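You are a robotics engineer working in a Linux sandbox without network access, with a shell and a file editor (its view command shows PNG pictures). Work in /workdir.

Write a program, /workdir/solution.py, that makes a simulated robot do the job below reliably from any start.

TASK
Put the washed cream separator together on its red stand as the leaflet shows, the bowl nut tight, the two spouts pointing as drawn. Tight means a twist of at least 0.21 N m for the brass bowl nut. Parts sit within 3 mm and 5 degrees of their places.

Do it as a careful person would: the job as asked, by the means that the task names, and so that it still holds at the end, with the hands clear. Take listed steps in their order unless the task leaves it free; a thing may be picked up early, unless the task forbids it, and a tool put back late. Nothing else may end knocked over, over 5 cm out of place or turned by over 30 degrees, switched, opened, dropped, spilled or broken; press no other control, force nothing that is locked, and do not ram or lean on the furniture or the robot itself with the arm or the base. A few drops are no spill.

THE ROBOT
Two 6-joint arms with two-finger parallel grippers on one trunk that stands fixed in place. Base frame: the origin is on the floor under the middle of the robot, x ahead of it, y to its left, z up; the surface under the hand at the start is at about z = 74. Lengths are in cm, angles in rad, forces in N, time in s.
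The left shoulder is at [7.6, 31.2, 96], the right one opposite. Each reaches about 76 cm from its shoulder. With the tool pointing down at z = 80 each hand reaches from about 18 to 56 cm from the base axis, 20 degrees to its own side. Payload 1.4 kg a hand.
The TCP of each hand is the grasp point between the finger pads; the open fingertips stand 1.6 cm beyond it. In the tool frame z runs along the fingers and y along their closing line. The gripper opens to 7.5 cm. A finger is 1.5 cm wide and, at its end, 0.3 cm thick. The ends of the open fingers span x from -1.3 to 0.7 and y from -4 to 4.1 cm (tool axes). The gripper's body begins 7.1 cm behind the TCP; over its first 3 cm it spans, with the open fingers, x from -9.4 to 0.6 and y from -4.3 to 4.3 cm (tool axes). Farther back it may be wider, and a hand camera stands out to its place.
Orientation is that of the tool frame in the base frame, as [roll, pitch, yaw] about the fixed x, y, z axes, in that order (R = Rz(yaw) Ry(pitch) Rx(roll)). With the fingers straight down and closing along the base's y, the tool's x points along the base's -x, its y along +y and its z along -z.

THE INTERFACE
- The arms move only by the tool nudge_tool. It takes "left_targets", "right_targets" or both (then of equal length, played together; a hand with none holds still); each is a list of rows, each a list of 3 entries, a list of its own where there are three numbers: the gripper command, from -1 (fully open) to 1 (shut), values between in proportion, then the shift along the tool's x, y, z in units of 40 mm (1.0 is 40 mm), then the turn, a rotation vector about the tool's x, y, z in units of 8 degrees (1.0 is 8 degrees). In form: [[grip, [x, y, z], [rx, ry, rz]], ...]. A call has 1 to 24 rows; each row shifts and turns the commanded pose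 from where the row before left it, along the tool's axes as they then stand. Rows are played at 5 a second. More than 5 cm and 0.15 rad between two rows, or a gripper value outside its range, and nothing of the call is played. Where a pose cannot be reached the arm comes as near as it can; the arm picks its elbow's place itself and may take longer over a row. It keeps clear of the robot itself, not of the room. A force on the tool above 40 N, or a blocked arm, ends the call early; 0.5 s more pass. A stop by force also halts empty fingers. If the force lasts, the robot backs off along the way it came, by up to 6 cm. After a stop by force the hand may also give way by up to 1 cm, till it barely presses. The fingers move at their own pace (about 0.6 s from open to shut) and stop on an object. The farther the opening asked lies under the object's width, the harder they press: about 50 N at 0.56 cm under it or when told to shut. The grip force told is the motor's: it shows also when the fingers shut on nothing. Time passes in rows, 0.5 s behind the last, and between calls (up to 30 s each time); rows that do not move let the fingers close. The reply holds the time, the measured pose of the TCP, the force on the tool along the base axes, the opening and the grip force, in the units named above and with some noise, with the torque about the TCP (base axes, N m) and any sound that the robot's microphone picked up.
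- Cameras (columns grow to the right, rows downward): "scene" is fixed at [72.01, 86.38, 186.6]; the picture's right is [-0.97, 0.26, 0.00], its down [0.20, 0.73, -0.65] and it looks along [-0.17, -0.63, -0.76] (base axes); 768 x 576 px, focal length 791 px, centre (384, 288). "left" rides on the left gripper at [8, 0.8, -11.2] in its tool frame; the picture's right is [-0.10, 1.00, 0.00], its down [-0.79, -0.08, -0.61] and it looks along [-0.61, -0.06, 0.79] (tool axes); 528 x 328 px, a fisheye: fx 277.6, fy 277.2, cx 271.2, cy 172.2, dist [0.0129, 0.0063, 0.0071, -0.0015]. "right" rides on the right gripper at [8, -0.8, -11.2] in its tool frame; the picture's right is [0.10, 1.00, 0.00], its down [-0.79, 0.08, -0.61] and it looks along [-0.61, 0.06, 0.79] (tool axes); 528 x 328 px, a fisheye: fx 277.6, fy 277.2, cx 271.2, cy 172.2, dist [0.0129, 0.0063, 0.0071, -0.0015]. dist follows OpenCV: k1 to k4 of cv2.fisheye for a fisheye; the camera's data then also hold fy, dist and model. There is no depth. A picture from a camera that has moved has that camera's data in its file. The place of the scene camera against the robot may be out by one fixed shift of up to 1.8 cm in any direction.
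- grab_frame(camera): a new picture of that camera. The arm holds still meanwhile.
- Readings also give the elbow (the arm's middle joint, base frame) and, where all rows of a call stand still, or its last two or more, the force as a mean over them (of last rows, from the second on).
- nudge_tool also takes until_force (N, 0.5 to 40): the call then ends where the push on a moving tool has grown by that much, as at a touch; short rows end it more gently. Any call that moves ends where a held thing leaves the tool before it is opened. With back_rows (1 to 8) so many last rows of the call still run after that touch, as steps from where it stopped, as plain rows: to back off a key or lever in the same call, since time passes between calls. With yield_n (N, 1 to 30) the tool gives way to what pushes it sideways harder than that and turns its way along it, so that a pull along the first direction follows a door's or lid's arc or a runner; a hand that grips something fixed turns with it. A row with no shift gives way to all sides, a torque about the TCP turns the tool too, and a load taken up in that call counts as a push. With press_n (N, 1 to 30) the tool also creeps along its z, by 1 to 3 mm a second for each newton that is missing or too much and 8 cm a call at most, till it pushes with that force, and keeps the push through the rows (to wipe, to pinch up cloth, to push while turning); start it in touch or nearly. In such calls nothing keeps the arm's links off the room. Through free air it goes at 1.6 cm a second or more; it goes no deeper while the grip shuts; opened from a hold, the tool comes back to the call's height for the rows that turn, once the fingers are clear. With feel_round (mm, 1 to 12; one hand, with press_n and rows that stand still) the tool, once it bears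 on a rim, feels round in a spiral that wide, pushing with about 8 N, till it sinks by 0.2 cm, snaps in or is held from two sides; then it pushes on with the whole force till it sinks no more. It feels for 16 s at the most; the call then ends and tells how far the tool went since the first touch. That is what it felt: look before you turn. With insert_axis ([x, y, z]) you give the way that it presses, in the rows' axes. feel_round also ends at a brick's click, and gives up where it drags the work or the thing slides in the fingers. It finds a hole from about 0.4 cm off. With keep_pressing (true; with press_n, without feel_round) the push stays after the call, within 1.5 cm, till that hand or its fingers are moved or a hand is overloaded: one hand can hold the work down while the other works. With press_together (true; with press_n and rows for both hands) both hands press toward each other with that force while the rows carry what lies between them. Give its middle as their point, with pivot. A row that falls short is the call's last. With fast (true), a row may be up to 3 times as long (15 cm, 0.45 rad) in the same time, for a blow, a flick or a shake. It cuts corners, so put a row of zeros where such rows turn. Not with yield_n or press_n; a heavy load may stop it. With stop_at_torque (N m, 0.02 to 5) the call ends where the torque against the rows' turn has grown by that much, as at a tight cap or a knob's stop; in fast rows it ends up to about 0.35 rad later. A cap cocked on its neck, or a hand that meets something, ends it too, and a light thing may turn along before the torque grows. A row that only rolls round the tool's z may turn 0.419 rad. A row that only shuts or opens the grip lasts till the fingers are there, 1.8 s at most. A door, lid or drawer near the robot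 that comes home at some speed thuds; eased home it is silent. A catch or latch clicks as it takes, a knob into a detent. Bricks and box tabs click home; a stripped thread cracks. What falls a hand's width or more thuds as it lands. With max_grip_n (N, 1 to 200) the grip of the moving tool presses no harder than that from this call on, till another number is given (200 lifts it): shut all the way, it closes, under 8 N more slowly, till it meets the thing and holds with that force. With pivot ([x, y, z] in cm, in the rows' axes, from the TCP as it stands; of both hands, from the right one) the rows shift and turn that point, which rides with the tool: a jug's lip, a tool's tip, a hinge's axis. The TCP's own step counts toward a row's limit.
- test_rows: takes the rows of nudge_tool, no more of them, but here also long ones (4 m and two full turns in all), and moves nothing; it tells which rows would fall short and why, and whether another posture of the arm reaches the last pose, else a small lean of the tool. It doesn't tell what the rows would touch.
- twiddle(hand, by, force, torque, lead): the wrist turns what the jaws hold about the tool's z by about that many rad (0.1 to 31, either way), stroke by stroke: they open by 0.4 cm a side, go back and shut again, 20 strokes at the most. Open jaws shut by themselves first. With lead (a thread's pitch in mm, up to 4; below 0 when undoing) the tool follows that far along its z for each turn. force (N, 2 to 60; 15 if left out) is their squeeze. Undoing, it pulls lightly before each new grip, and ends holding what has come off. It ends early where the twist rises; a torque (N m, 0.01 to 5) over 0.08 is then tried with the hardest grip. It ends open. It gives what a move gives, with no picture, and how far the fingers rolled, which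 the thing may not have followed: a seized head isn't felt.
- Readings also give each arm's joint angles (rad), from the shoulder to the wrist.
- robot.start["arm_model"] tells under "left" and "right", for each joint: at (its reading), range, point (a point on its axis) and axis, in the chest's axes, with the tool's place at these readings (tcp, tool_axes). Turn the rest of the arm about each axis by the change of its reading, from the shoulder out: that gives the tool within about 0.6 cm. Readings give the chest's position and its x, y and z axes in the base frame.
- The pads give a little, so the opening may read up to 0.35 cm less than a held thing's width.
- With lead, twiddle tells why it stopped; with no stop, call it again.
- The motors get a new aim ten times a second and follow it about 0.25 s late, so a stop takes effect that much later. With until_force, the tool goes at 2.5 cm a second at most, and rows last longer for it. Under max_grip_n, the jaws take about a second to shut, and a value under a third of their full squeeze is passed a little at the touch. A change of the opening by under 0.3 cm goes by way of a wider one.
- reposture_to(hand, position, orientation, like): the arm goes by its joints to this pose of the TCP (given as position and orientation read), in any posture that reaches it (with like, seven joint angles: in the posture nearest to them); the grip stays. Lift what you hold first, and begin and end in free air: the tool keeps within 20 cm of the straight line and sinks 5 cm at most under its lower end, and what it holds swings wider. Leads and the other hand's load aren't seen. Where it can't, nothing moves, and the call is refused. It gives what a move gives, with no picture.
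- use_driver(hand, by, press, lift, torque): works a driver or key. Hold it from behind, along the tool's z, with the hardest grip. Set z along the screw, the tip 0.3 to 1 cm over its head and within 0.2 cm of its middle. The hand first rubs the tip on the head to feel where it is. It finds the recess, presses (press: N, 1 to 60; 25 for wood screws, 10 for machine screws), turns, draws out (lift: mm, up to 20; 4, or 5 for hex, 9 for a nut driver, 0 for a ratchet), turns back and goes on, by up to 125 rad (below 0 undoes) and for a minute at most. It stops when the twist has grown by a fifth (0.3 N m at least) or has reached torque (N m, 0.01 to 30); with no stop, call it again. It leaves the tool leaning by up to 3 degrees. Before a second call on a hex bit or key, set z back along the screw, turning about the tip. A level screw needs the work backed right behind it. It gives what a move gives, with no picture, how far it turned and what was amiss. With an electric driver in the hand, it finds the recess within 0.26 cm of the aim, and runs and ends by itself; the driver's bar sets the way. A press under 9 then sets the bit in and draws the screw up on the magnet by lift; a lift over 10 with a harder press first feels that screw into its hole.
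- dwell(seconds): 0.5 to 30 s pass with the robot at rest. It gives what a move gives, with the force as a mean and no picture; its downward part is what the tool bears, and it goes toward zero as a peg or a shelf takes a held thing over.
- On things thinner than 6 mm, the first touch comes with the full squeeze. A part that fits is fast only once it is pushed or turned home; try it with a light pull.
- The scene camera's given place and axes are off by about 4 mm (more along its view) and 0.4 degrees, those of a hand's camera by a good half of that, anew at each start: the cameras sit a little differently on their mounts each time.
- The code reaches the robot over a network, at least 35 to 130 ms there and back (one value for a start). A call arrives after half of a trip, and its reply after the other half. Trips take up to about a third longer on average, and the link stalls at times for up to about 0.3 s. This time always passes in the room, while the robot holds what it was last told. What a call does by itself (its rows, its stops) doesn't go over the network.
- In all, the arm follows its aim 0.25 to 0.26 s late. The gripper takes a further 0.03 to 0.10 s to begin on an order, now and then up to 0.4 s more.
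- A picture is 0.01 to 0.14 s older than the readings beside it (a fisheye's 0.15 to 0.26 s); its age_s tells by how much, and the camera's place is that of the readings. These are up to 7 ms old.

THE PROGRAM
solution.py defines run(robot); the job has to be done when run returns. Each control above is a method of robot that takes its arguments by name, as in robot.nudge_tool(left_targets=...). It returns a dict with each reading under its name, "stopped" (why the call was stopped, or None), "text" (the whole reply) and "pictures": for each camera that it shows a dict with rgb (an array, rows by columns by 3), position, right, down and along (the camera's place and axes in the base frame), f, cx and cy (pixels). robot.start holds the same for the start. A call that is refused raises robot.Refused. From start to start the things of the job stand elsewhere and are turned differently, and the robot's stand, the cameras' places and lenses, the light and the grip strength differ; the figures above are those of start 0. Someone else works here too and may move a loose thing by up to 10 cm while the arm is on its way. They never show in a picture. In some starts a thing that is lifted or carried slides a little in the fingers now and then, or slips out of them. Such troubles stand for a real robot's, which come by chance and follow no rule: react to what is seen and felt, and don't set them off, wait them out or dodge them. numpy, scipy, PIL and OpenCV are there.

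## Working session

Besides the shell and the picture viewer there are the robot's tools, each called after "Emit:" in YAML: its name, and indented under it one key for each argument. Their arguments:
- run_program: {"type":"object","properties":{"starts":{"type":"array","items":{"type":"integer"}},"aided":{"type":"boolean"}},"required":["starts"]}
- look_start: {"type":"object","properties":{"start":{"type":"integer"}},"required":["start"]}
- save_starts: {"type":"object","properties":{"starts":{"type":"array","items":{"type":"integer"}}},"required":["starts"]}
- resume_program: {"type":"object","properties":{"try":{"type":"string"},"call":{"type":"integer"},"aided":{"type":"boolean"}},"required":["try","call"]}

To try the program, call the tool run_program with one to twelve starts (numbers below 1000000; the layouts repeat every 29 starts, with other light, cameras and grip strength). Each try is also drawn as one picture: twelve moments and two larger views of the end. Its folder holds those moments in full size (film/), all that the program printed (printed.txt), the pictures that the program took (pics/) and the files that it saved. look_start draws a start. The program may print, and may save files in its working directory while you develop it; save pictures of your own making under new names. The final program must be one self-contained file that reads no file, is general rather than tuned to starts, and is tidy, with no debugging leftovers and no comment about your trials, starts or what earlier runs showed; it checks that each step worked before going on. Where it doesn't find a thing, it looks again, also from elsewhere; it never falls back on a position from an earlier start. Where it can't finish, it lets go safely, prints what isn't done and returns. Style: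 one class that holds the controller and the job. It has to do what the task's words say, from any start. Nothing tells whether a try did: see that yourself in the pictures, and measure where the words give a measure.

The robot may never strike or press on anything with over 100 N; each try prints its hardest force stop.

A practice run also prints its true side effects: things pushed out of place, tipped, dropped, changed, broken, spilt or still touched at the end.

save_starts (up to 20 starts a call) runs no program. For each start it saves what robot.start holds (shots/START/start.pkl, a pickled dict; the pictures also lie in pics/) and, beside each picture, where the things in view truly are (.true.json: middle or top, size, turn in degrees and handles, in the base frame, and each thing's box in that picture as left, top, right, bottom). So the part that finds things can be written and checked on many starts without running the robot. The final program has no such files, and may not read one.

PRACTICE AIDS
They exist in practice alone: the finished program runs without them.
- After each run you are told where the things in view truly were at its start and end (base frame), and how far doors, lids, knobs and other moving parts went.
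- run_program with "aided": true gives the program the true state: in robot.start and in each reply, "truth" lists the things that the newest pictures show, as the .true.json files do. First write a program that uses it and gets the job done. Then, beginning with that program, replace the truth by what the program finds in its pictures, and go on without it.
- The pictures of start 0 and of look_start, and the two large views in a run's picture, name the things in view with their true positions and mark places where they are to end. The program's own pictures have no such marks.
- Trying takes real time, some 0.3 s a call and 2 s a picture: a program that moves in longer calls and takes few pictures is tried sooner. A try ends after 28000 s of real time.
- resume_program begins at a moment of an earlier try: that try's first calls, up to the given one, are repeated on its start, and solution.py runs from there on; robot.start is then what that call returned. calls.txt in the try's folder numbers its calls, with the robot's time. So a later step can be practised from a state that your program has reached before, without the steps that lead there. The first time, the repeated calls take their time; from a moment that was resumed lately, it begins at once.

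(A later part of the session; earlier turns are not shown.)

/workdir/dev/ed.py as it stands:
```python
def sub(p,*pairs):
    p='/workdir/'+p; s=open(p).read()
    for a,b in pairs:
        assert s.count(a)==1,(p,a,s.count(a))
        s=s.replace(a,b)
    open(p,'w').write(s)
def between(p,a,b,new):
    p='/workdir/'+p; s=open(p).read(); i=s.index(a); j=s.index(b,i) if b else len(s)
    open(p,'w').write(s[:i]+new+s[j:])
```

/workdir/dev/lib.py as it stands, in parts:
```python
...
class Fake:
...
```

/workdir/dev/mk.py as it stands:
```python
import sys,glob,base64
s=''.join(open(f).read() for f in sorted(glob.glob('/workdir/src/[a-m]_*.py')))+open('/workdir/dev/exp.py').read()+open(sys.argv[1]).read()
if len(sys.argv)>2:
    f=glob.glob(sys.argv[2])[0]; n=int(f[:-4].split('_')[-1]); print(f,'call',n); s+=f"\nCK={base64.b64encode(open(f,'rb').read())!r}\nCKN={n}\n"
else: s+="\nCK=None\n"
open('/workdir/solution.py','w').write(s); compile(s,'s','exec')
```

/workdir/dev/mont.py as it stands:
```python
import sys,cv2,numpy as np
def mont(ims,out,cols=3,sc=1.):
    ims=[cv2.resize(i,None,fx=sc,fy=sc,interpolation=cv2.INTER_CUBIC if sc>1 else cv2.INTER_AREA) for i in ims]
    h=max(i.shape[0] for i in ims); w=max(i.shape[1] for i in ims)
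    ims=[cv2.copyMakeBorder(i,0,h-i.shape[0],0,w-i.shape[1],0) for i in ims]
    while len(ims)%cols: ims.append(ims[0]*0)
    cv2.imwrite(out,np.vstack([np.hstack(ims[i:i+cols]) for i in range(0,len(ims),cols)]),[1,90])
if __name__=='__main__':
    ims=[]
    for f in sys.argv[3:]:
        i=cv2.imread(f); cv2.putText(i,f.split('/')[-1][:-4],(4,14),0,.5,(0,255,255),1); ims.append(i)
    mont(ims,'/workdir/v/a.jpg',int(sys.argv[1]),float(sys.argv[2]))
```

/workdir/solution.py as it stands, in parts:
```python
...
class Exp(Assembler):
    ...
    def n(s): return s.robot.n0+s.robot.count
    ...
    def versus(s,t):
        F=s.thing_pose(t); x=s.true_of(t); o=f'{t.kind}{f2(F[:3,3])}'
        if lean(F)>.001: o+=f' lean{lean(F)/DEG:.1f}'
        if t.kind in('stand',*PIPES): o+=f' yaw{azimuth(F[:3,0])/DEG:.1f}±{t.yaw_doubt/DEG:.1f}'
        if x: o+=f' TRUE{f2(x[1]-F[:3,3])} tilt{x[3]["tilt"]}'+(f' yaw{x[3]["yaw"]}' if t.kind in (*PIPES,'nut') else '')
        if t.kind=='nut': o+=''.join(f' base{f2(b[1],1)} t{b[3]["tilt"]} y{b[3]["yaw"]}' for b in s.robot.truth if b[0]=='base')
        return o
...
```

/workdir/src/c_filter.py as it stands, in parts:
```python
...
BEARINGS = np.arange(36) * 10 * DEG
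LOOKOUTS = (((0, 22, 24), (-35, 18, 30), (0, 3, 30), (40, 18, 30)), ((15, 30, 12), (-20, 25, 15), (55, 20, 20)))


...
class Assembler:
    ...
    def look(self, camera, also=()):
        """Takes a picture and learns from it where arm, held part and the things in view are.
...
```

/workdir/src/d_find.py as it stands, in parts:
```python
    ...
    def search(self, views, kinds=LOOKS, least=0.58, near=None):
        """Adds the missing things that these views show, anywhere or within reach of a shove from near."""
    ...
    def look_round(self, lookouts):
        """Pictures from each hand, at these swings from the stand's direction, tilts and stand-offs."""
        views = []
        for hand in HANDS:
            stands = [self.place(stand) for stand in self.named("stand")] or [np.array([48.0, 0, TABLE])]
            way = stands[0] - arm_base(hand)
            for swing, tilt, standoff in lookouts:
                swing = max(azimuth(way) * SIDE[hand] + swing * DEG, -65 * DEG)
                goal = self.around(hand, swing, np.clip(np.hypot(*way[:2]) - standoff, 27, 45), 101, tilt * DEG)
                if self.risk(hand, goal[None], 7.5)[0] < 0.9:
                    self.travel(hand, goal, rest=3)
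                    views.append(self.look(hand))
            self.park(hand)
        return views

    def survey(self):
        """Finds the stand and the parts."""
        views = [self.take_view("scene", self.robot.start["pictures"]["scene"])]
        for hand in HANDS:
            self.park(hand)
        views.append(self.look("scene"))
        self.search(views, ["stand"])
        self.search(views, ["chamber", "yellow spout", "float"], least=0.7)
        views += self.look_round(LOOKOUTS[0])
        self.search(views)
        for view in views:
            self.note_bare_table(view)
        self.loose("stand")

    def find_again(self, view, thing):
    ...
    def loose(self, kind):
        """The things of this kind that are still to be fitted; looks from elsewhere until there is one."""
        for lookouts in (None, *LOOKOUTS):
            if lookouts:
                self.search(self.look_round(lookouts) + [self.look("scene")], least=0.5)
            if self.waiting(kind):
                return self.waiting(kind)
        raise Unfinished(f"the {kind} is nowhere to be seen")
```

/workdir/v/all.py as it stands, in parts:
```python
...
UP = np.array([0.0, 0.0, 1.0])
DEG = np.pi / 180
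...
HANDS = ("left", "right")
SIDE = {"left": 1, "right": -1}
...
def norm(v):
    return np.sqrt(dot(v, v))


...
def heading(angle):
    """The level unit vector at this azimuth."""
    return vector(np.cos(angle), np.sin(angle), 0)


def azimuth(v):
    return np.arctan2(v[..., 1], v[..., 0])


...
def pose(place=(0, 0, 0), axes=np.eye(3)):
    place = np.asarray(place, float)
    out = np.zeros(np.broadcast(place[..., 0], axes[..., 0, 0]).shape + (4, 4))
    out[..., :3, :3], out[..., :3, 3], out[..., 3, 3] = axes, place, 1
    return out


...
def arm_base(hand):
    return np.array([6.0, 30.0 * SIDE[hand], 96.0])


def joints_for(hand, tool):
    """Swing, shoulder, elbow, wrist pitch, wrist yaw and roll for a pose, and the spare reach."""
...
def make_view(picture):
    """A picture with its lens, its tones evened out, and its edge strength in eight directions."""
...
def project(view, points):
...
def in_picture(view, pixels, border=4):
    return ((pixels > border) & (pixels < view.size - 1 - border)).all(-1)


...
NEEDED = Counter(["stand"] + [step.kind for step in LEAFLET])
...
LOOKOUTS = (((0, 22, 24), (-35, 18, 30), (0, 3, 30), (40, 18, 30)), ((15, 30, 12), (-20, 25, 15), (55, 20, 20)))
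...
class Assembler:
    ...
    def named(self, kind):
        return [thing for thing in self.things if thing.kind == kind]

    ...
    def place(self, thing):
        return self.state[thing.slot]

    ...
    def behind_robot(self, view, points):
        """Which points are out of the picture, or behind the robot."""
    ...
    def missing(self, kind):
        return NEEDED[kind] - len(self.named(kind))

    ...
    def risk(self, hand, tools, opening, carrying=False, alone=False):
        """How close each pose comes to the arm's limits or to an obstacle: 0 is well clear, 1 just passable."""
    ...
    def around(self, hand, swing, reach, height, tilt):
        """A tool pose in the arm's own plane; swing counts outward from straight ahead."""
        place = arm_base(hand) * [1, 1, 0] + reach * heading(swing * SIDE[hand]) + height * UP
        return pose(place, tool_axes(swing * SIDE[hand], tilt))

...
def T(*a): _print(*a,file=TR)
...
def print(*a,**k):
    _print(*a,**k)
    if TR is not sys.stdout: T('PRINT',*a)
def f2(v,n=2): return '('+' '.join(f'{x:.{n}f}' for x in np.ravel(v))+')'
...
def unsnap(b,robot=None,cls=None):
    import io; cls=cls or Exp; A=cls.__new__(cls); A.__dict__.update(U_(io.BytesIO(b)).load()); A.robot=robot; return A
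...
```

View /workdir/v/z18.png

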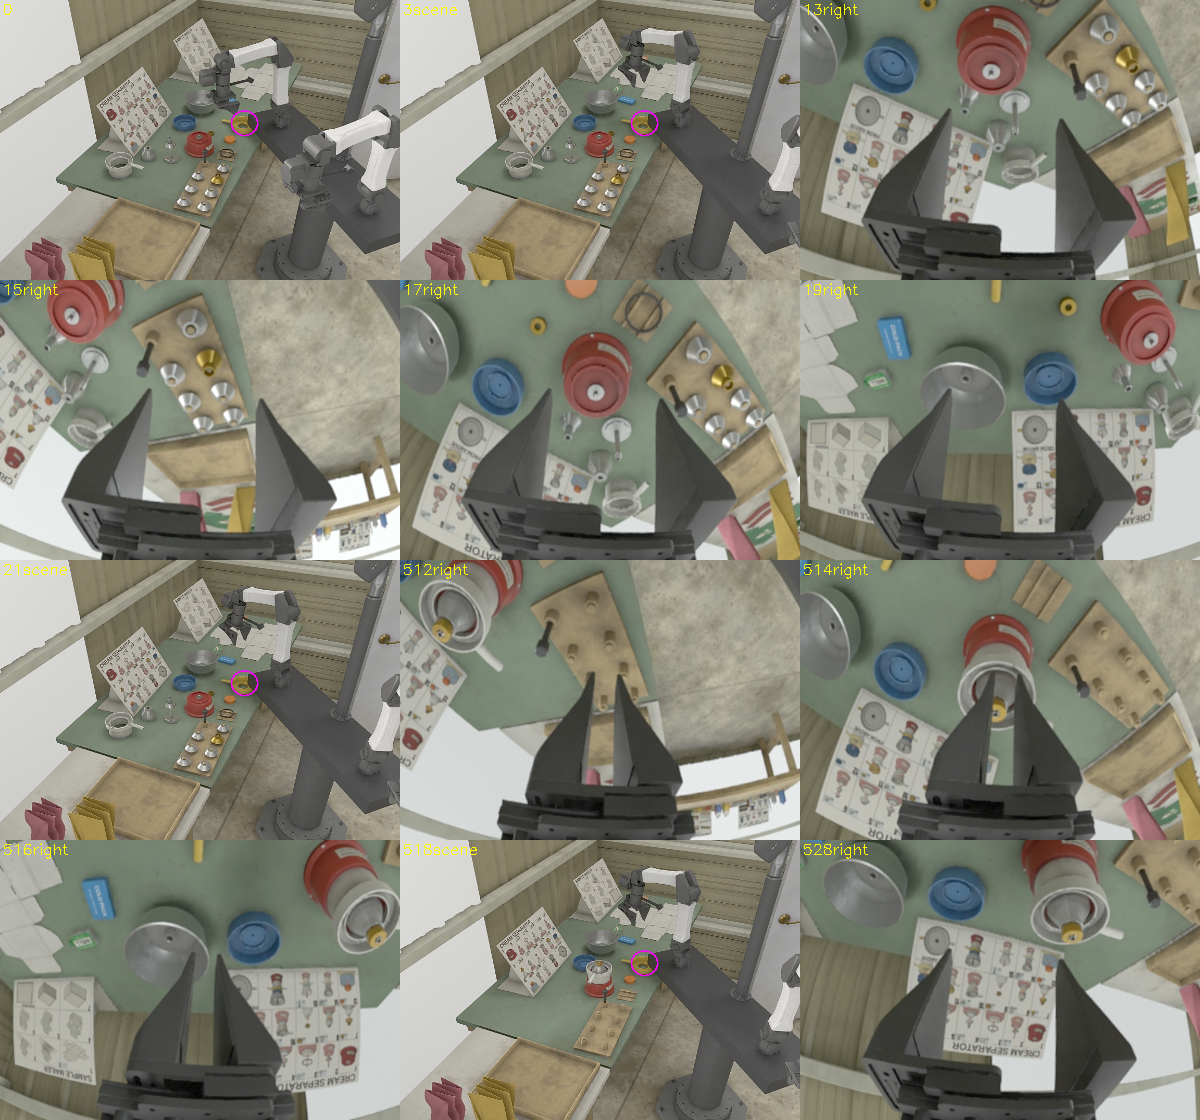

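```bash
cd /workdir/dev; cat > z12.py <<'E'
from lib import *
for f in sorted(glob.glob('../runs/03[569]_start*/ck_0_*')):
    A=unsnap(open(f,'rb').read(),Fake({}),Assembler); m={k:A.missing(k) for k in NEEDED if A.missing(k)}
    if m: print(f,m)
NEW=((55,-25,8),(10,-25,8),(-35,-25,8)); ims=[]
for d in ('039_start47','039_start55','039_start30','039_start41','036_start58','036_start60'):
    A=unsnap(open(glob.glob(f'../runs/{d}/ck_12_*')[0],'rb').read(),Fake({}),Assembler); st=A.place(A.named('stand')[0])
    f=open(f'../runs/{d}/log.pkl','rb'); S=pickle.load(f)[2]
    G=np.mgrid[10:92,-90:75,76:77].reshape(3,-1).T.astype(float); im=np.zeros((len(G),3),np.uint8)
    for c,lo in enumerate((LOOKOUTS[0],NEW,LOOKOUTS[-1])):
        for hand in HANDS:
            way=st-arm_base(hand); v=make_view(S['pictures'][hand]); v.camera=hand
            for swing,tilt,standoff in lo:
                swing = max(azimuth(way) * SIDE[hand] + swing * DEG, -65 * DEG)
                goal = A.around(hand, swing, np.clip(np.hypot(*way[:2]) - standoff, 27, 45), 101, tilt * DEG)
                r=A.risk(hand,goal[None],7.5,alone=True)[0]; v.pose=goal@A.arms[hand].mount; v.hands={hand:(goal,7.5)}
                if c==1: print(d,hand,'%.0f'%(swing/DEG),f2(goal[:3,3],0),'risk %.2f'%r,joints_for(hand,goal),project(v,np.array([[16.4,-47.5,76]]))[0] if hand=='right' else '')
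                if r<.9: im[~A.behind_robot(v,G)&(norm(G-v.pose[:3,3])<70),c]+=np.uint8(80)
    ims.append(cv2.resize(im.reshape(82,165,3)[::-1,::-1],None,fx=2.4,fy=2.4,interpolation=0))
cv2.imwrite('../v/cov.png',np.vstack([np.hstack(ims[:3]),np.hstack(ims[3:])]))
E
python z12.py
```

```text
../runs/039_start105/ck_0_45.pkl {'yellow spout': 1}
../runs/039_start134/ck_0_44.pkl {'yellow spout': 1}
../runs/039_start47/ck_0_44.pkl {'yellow spout': 1}
../runs/039_start55/ck_0_48.pkl {'yellow spout': 1}
../runs/039_start76/ck_0_45.pkl {'yellow spout': 1}
039_start47 left -7 (51 25 101) risk 6.60 (array([-0.12,  1.16,  0.  ,  2.42, -0.  ,  0.  ]), np.float64(-10.716041694149546)) 
039_start47 left -52 (34 -5 101) risk 6.30 (array([-0.9 ,  1.16,  0.  ,  2.42,  0.  ,  0.  ]), np.float64(-10.716041694149546)) 
039_start47 left -65 (25 -11 101) risk 6.22 (array([-1.13,  1.16,  0.  ,  2.42, -0.  ,  0.  ]), np.float64(-10.716041694149546)) 
039_start47 right 69 (17 -58 101) risk 2.82 (array([-1.2 ,  0.73,  0.62,  2.22,  0.  ,  0.  ]), np.float64(2.4910872454629285)) [294.9   57.62]
039_start47 right 24 (34 -42 101) risk 2.80 (array([-0.42,  0.73,  0.62,  2.22, -0.  , -0.  ]), np.float64(2.4910872454629356)) [188.63  27.63]
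039_start47 right -21 (34 -19 101) risk 2.86 (array([ 0.37,  0.73,  0.62,  2.22, -0.  , -0.  ]), np.float64(2.4910872454629356)) [148.61 -48.4 ]
039_start55 left -8 (51 24 101) risk 6.26 (array([-0.14,  1.16,  0.  ,  2.42, -0.  ,  0.  ]), np.float64(-10.716041694149553)) 
039_start55 left -53 (33 -6 101) risk 6.25 (array([-0.93,  1.16,  0.  ,  2.42,  0.  ,  0.  ]), np.float64(-10.716041694149553)) 
039_start55 left -65 (25 -11 101) risk 6.25 (array([-1.13,  1.16,  0.  ,  2.42, -0.  ,  0.  ]), np.float64(-10.716041694149546)) 
039_start55 right 65 (18 -54 101) risk 2.48 (array([-1.13,  0.56,  0.91,  2.11, -0.  ,  0.  ]), np.float64(5.225573955031571)) [281.33  80.92]
039_start55 right 20 (31 -39 101) risk 2.51 (array([-0.34,  0.56,  0.91,  2.11, -0.  , -0.  ]), np.float64(5.225573955031578)) [178.43  42.99]
039_start55 right -25 (30 -18 101) risk 2.55 (array([ 0.44,  0.56,  0.91,  2.11,  0.  , -0.  ]), np.float64(5.225573955031571)) [145.71 -39.16]
039_start30 left 22 (44 46 101) risk 4.79 (array([ 0.39,  1.14,  0.  ,  2.44, -0.  ,  0.  ]), np.float64(-7.494775291443709)) 
039_start30 left -23 (44 14 101) risk 4.77 (array([-0.4 ,  1.14,  0.  ,  2.44, -0.  ,  0.  ]), np.float64(-7.494775291443709)) 
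039_start30 left -65 (24 -8 101) risk 4.87 (array([-1.13,  1.14,  0.  ,  2.44, -0.  ,  0.  ]), np.float64(-7.494775291443716)) 
039_start30 right 16 (49 -43 101) risk 6.65 (array([-0.29,  1.16,  0.  ,  2.42,  0.  , -0.  ]), np.float64(-10.716041694149553)) [190.5  -68.64]
039_start30 right -29 (46 -8 101) risk 6.26 (array([ 0.5 ,  1.16,  0.  ,  2.42,  0.  , -0.  ]), np.float64(-10.716041694149546)) [ 168.12 -127.38]
039_start30 right -65 (25 11 101) risk 6.24 (array([ 1.13,  1.16,  0.  ,  2.42, -0.  ,  0.  ]), np.float64(-10.716041694149546)) [ 200.53 -169.69]
039_start41 left 33 (44 54 101) risk 6.21 (array([ 0.57,  1.16,  0.  ,  2.42, -0.  ,  0.  ]), np.float64(-10.716041694149546)) 
039_start41 left -12 (50 20 101) risk 6.55 (array([-0.22,  1.16,  0.  ,  2.42,  0.  ,  0.  ]), np.float64(-10.716041694149546)) 
039_start41 left -57 (30 -8 101) risk 7.13 (array([-1.  ,  1.16,  0.  ,  2.42,  0.  ,  0.  ]), np.float64(-10.716041694149546)) 
039_start41 right 18 (49 -44 101) risk 6.28 (array([-0.32,  1.16,  0.  ,  2.42,  0.  ,  0.  ]), np.float64(-10.716041694149546)) [193.41 -65.39]
039_start41 right -27 (46 -10 101) risk 6.23 (array([0.46, 1.16, 0.  , 2.42, 0.  , 0.  ]), np.float64(-10.716041694149546)) [ 167.56 -123.69]
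039_start41 right -65 (25 11 101) risk 6.24 (array([ 1.13,  1.16,  0.  ,  2.42, -0.  ,  0.  ]), np.float64(-10.716041694149546)) [ 200.61 -168.66]
036_start58 left 12 (50 39 101) risk 6.64 (array([ 0.21,  1.16,  0.  ,  2.42, -0.  , -0.  ]), np.float64(-10.716041694149546)) 
036_start58 left -33 (44 6 101) risk 6.37 (array([-0.57,  1.16,  0.  ,  2.42, -0.  , -0.  ]), np.float64(-10.716041694149538)) 
036_start58 left -65 (25 -11 101) risk 6.24 (array([-1.13,  1.16,  0.  ,  2.42, -0.  ,  0.  ]), np.float64(-10.716041694149546)) 
036_start58 right 26 (40 -47 101) risk 3.77 (array([-0.45,  1.11,  0.  ,  2.47,  0.  ,  0.  ]), np.float64(-4.617595676293334)) [198.87 -20.51]
036_start58 right -19 (42 -17 101) risk 3.87 (array([ 0.33,  1.11,  0.  ,  2.47, -0.  ,  0.  ]), np.float64(-4.617595676293341)) [158.29 -85.03]
036_start58 right -64 (23 4 101) risk 4.04 (array([ 1.12,  1.11,  0.  ,  2.47, -0.  ,  0.  ]), np.float64(-4.617595676293341)) [ 192.66 -146.98]
036_start60 left 10 (50 38 101) risk 6.31 (array([ 0.17,  1.16,  0.  ,  2.42, -0.  , -0.  ]), np.float64(-10.716041694149553)) 
036_start60 left -35 (43 4 101) risk 6.25 (array([-0.62,  1.16,  0.  ,  2.42, -0.  , -0.  ]), np.float64(-10.716041694149546)) 
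036_start60 left -65 (25 -11 101) risk 6.21 (array([-1.13,  1.16,  0.  ,  2.42, -0.  ,  0.  ]), np.float64(-10.716041694149546)) 
036_start60 right 40 (37 -56 101) risk 4.31 (array([-0.69,  1.13,  0.  ,  2.45, -0.  ,  0.  ]), np.float64(-6.454024953099946)) [228.53 -18.5 ]
036_start60 right -5 (46 -26 101) risk 4.30 (array([ 0.09,  1.13,  0.  ,  2.45, -0.  ,  0.  ]), np.float64(-6.45402495309996)) [164.21 -72.85]
036_start60 right -50 (32 1 101) risk 4.49 (array([ 0.88,  1.13,  0.  ,  2.45, -0.  , -0.  ]), np.float64(-6.45402495309996)) [ 177.92 -137.25]
```

```bash
cd /workdir/dev; cat > z13.py <<'E'
from lib import *
d='039_start47'
A=unsnap(open(glob.glob(f'../runs/{d}/ck_12_*')[0],'rb').read(),Fake({}),Assembler)
S=pickle.load(open(f'../runs/{d}/log.pkl','rb'))[2]; hand='right'; v=make_view(S['pictures'][hand])
for h in (95,97,99,101):
  for reach in (16,18,20,22,24,27):
    o=[]
    for tilt in (-20,-15,-10,-5,0,5):
        g=np.array([A.around(hand,s*DEG,reach,h,tilt*DEG) for s in (60,10,-35)]); r=A.risk(hand,g,7.5,alone=True).max(); v.pose=g[0]@A.arms[hand].mount
        R=np.arange(0,40); near=R[in_picture(v,project(v,arm_base(hand)*[1,1,0]+76*UP+R[:,None]*heading(-60*DEG)))].min()
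        o.append('%d: %.2f/%d'%(tilt,r,near))
    print(h,reach,'  '.join(o))
E
python z13.py; grep -n "STEP yellow" -A14 ../runs/039_start55/trace.txt | cut -c1-120
```

```text
95 16 -20: 0.72/3  -15: 0.68/5  -10: 1.01/7  -5: 1.32/9  0: 1.62/10  5: 1.90/12
95 18 -20: 0.75/5  -15: 0.53/7  -10: 0.44/9  -5: 0.75/11  0: 1.05/12  5: 1.33/14
95 20 -20: 0.81/7  -15: 0.56/9  -10: 0.31/11  -5: 0.18/13  0: 0.48/14  5: 0.76/16
95 22 -20: 0.89/9  -15: 0.61/11  -10: 0.34/13  -5: 0.06/15  0: 0.00/16  5: 0.19/18
95 24 -20: 0.99/11  -15: 0.69/13  -10: 0.39/15  -5: 0.09/17  0: 0.00/18  5: 0.00/20
95 27 -20: 1.19/14  -15: 0.85/16  -10: 0.51/18  -5: 0.17/20  0: 0.00/21  5: 0.00/23
97 16 -20: 1.04/3  -15: 0.85/5  -10: 1.01/7  -5: 1.32/9  0: 1.62/10  5: 1.90/12
97 18 -20: 1.07/5  -15: 0.85/7  -10: 0.63/9  -5: 0.75/11  0: 1.05/12  5: 1.33/14
97 20 -20: 1.12/7  -15: 0.87/9  -10: 0.63/11  -5: 0.38/13  0: 0.48/14  5: 0.76/16
97 22 -20: 1.19/9  -15: 0.92/11  -10: 0.65/13  -5: 0.38/15  0: 0.10/16  5: 0.19/18
97 24 -20: 1.29/11  -15: 1.00/13  -10: 0.70/15  -5: 0.40/17  0: 0.10/18  5: 0.00/20
97 27 -20: 1.49/14  -15: 1.16/16  -10: 0.82/18  -5: 0.48/20  0: 0.14/21  5: 0.00/23
99 16 -20: 1.36/2  -15: 1.17/4  -10: 1.01/6  -5: 1.32/8  0: 1.62/10  5: 1.90/12
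99 18 -20: 1.38/4  -15: 1.16/6  -10: 0.95/8  -5: 0.75/10  0: 1.05/12  5: 1.33/14
99 20 -20: 1.43/6  -15: 1.19/8  -10: 0.94/10  -5: 0.70/12  0: 0.48/14  5: 0.76/16
99 22 -20: 1.50/8  -15: 1.24/10  -10: 0.97/12  -5: 0.69/14  0: 0.42/16  5: 0.19/18
99 24 -20: 1.60/10  -15: 1.31/12  -10: 1.02/14  -5: 0.72/16  0: 0.41/18  5: 0.11/20
99 27 -20: 1.81/13  -15: 1.47/15  -10: 1.14/17  -5: 0.80/19  0: 0.46/21  5: 0.11/23
101 16 -20: 1.68/1  -15: 1.49/4  -10: 1.29/6  -5: 1.32/8  0: 1.62/11  5: 1.90/13
101 18 -20: 1.70/3  -15: 1.48/6  -10: 1.26/8  -5: 1.04/10  0: 1.05/13  5: 1.33/15
101 20 -20: 1.75/5  -15: 1.51/8  -10: 1.26/10  -5: 1.01/12  0: 0.77/15  5: 0.76/17
101 22 -20: 1.82/7  -15: 1.56/10  -10: 1.29/12  -5: 1.01/14  0: 0.74/17  5: 0.46/19
101 24 -20: 1.92/9  -15: 1.63/12  -10: 1.34/14  -5: 1.04/16  0: 0.73/19  5: 0.43/21
101 27 -20: 2.13/12  -15: 1.80/15  -10: 1.46/17  -5: 1.12/19  0: 0.78/22  5: 0.43/24
642:STEP yellow spout t 855
643-    route risk 0.04 legs 2 top 101 0.2s
644-498   l travel (26.2 -10.2 101.0) miss (0.13 0.16 0.01) (0.5 0.1 0.3) F(-3 5 -3) Tz-0.04/0.0 w7.49 g0.0 
645-499 LOOK left ok 5 lost [] True 0.53 white spout(39.03 -35.64 81.01) yaw46.0±0.7 TRUE(0.59 0.29 -0.01) tilt0 yaw46.0
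646-    route risk 0.12 legs 1 top 101 0.0s
647-500   l travel (24.4 -9.4 101.0) miss (0.01 0.07 -0.03) (0.3 0.0 0.1) F(-1 3 0) Tz0.02/0.01 w7.49 g0.1 
648-501 LOOK left ok 5 lost [] True 0.55 white spout(39.01 -35.64 81.00) yaw46.0±0.7 TRUE(0.61 0.29 -0.00) tilt0 yaw46.0
649-    route risk 0.12 legs 1 top 101 0.0s
650-502   l travel (45.9 12.8 101.0) miss (-0.12 0.22 -0.16) (0.2 0.1 0.2) F(-4 1 -2) Tz-0.01/-0.01 w7.49 g0.1 
651-503 LOOK left ok 3 lost [] True 0.55 white spout(39.01 -35.64 81.00) yaw46.2±0.7 TRUE(0.61 0.29 -0.00) tilt0 yaw46.0
652-    route risk 0.08 legs 2 top 101 0.1s
653-504   l travel (17.0 53.6 100.0) miss (-0.03 -0.11 -0.25) (-0.2 -0.1 0.1) F(-0 -0 -2) Tz-0.01/-0.02 w7.49 g0.0 
654-    route risk 0.00 legs 2 top 101 0.0s
655-505   r travel (32.6 -34.5 101.0) miss (0.03 0.24 0.04) (0.2 0.2 -2.1) F(-0 -1 -2) Tz-0.02/-0.02 w1.49 g0.1 
656-506 LOOK right ok 7 lost [] True 0.65 white spout(39.02 -35.63 80.99) yaw46.3±0.7 TRUE(0.60 0.28 0.01) tilt0 yaw46.0
```

```bash
cd /workdir/dev; grep -c INWARD ../src/*.py; cat > e1.py <<'E'
from ed import *
sub('src/c_filter.py',("LOOKOUTS = (((0, 22, 24), (-35, 18, 30), (0, 3, 30), (40, 18, 30)), ((15, 30, 12), (-20, 25, 15), (55, 20, 20)))\n",
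'''# Where the hands look from: the swing from the stand's direction, the tilt, and how far short of the stand they stay.
OVERVIEW = ((0, 22, 24), (-35, 18, 30), (0, 3, 30), (40, 18, 30))
OUTWARD = ((15, 30, 12), (-20, 25, 15), (55, 20, 20))
INWARD = ((-35, -12, None), (10, -12, None), (50, -12, None))
'''))
sub('src/d_find.py',
('''        """Pictures from each hand, at these swings from the stand's direction, tilts and stand-offs."""''','''        """Pictures from each hand at these lookouts; one without a stand-off lies close to the arm's root."""'''),
('''            way = stands[0] - arm_base(hand)
''','''            way, self.arms[hand].grip = stands[0] - arm_base(hand), -1.0
'''),
('''                goal = self.around(hand, swing, np.clip(np.hypot(*way[:2]) - standoff, 27, 45), 101, tilt * DEG)
''','''                reach, height = (np.clip(np.hypot(*way[:2]) - standoff, 27, 45), 101) if standoff else (20, 95)
                goal = self.around(hand, swing, reach, height, tilt * DEG)
'''),
("self.look_round(LOOKOUTS[0])","self.look_round(OVERVIEW)"),
('''        self.loose("stand")
''','''        if any(map(self.missing, NEEDED)):
            self.search(self.look_round(INWARD) + [self.look("scene")])
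        self.loose("stand")
'''),
("(None, *LOOKOUTS)","(None, OVERVIEW, INWARD, OUTWARD)"))
E
python e1.py; cat > k21.py <<'E'
def job(A):
    A.survey(); n=A.n(); print('missing',{k:A.missing(k) for k in NEEDED if A.missing(k)},n)
    if n<26: A.look_round(INWARD)
    A.look('scene'); print([A.versus(t) for t in A.named('yellow spout')])
    for t in A.things: T('END',A.versus(t))
E
python mk.py k21.py; grep -n LOOKOUTS ../solution.py
```

```text
../src/a_geom.py:0
../src/b_vision.py:0
../src/c_filter.py:0
../src/d_find.py:0
../src/e_plan.py:0
../src/f_motion.py:0
../src/g_job.py:0
```

```bash
cd /workdir/dev; ls; cat k21.py; cat fin.py; ls src; wc -l src/*.py; tail -30 ../solution.py
```

```text
a1.py
a2.py
a3.py
bench.py
bundle.py
bundle2.py
cal.py
cal2.py
dv.py
e1.py
e2.py
e3.py
e4.py
ed.py
exp.py
fin.py
g1.py
g2.py
g3.py
g4.py
g5.py
g6.py
hid.py
j1.py
j2.py
j3.py
j4.py
j5.py
k1.py
k2.py
k20.py
k21.py
k3.py
k4.py
k5.py
k6.py
k7.py
k8.py
k9.py
kin.py
lab1.py
lib.py
lint.py
mk.py
models0.py
mont.py
nut.py
ov.py
ovc.py
p0.py
p1.py
p2.py
p3.py
p4.py
p5.py
p6.py
prof.py
prof2.py
q.py
r1.py
r2.py
r3.py
r4.py
rg.py
s1.py
s10.py
s2.py
s3.py
s4.py
s5.py
s6.py
s7.py
s8.py
s9.py
t1.py
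t2.py
t3.py
t4.py
t5.py
t6.py
t7.py
t8.py
t9.py
tm.py
tr.py
u1.py
u2.pkl
u2.py
u3.py
u4.py
u5.py
u6.py
u7.py
u8.py
u9.py
vis.py
w1.py
w2.py
w3.py
w4.py
w5.py
w6.py
w7.py
w8.py
w9.py
x1.py
x2.py
xbase.py
y1.py
y2.py
y3.py
y4.py
z1.py
z10.py
z11.py
z12.py
z13.py
z2.py
z3.py
z4.py
z5.py
z6.py
z7.py
z8.py
z9.py
def job(A):
    A.survey(); n=A.n(); print('missing',{k:A.missing(k) for k in NEEDED if A.missing(k)},n)
    if n<26: A.look_round(INWARD)
    A.look('scene'); print([A.versus(t) for t in A.named('yellow spout')])
    for t in A.things: T('END',A.versus(t))
import glob
s=''.join(open(f).read() for f in sorted(glob.glob('/workdir/src/[a-m]_*.py')))+'\n\ndef run(robot):\n    Assembler(robot).run()\n'
compile(s,'s','exec'); open('/workdir/solution.py','w').write(s); print(len(s.split('\n')),max(map(len,s.split('\n'))))
    def pointing_error(s,t):
        e=super().pointing_error(t); st=s.named('stand')[0]
        if t.kind in PIPES: T('POINT %.1f stand %.1f±%.1f'%(e/DEG,st.yaw/DEG,st.yaw_doubt/DEG),s.versus(t))
        return e
    def fit(s,step,leeway=0): T('STEP',step.kind,'t %.0f'%s.readings['time_s']); r=super().fit(step,leeway); s.ckpt(str(LEAFLET.index(step))); return r
    def plan_relay(s,t,step,later,spots):
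        if not spots: return super().plan_relay(t,step,later,spots)
        t0=time.time(); s.quiet=True; later.quiet=True; r=super().plan_relay(t,step,later,spots); s.quiet=False; later.quiet=False
        T('RELAY',t.kind,len(spots),'cost %.1f'%r.cost,f2(r.target.spot,0) if r.cost<1e9 else '','%.0fs'%(time.time()-t0)); return r
    def look(s,c,also=()):
        t0=time.time(); v=super().look(c,also); s.robot.views=s.robot.views[-3:]+[v]; sc=lambda t:('%.2f'%v.fits[t.slot.start].score if v.fits.get(t.slot.start) else '-')
        f=getattr(s,'focus',None)
        T(s.n(),'LOOK',c,'ok',sum(x is True for x in v.found.values()),'lost',[t.kind+sc(t) for t in s.things if seen(v,t) is False],*([seen(v,f),sc(f),s.versus(f)] if f else []))
        return v
def run(robot):
    R=Rec(robot)
    if CK:
        A=unsnap(base64.b64decode(CK),R); R.n0=CKN; A.readings=robot.start
    else: A=Exp(R)
    R.A=A; t0=time.time()
    try: job(A)
    except Exception: e=traceback.format_exc(); T(e); print(e[-400:])
    finally: R.f.close(); print('calls',A.n(),'real %.0f'%(time.time()-t0),'cpu %.0f'%time.process_time(),'MB',resource.getrusage(0).ru_maxrss//1024)
def job(A):
    A.survey(); n=A.n(); print('missing',{k:A.missing(k) for k in NEEDED if A.missing(k)},n)
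    if n<26: A.look_round(INWARD)
    A.look('scene'); print([A.versus(t) for t in A.named('yellow spout')])
    for t in A.things: T('END',A.versus(t))

CK=Nonels: cannot access 'src': No such file or directory
wc: 'src/*.py': No such file or directory
```

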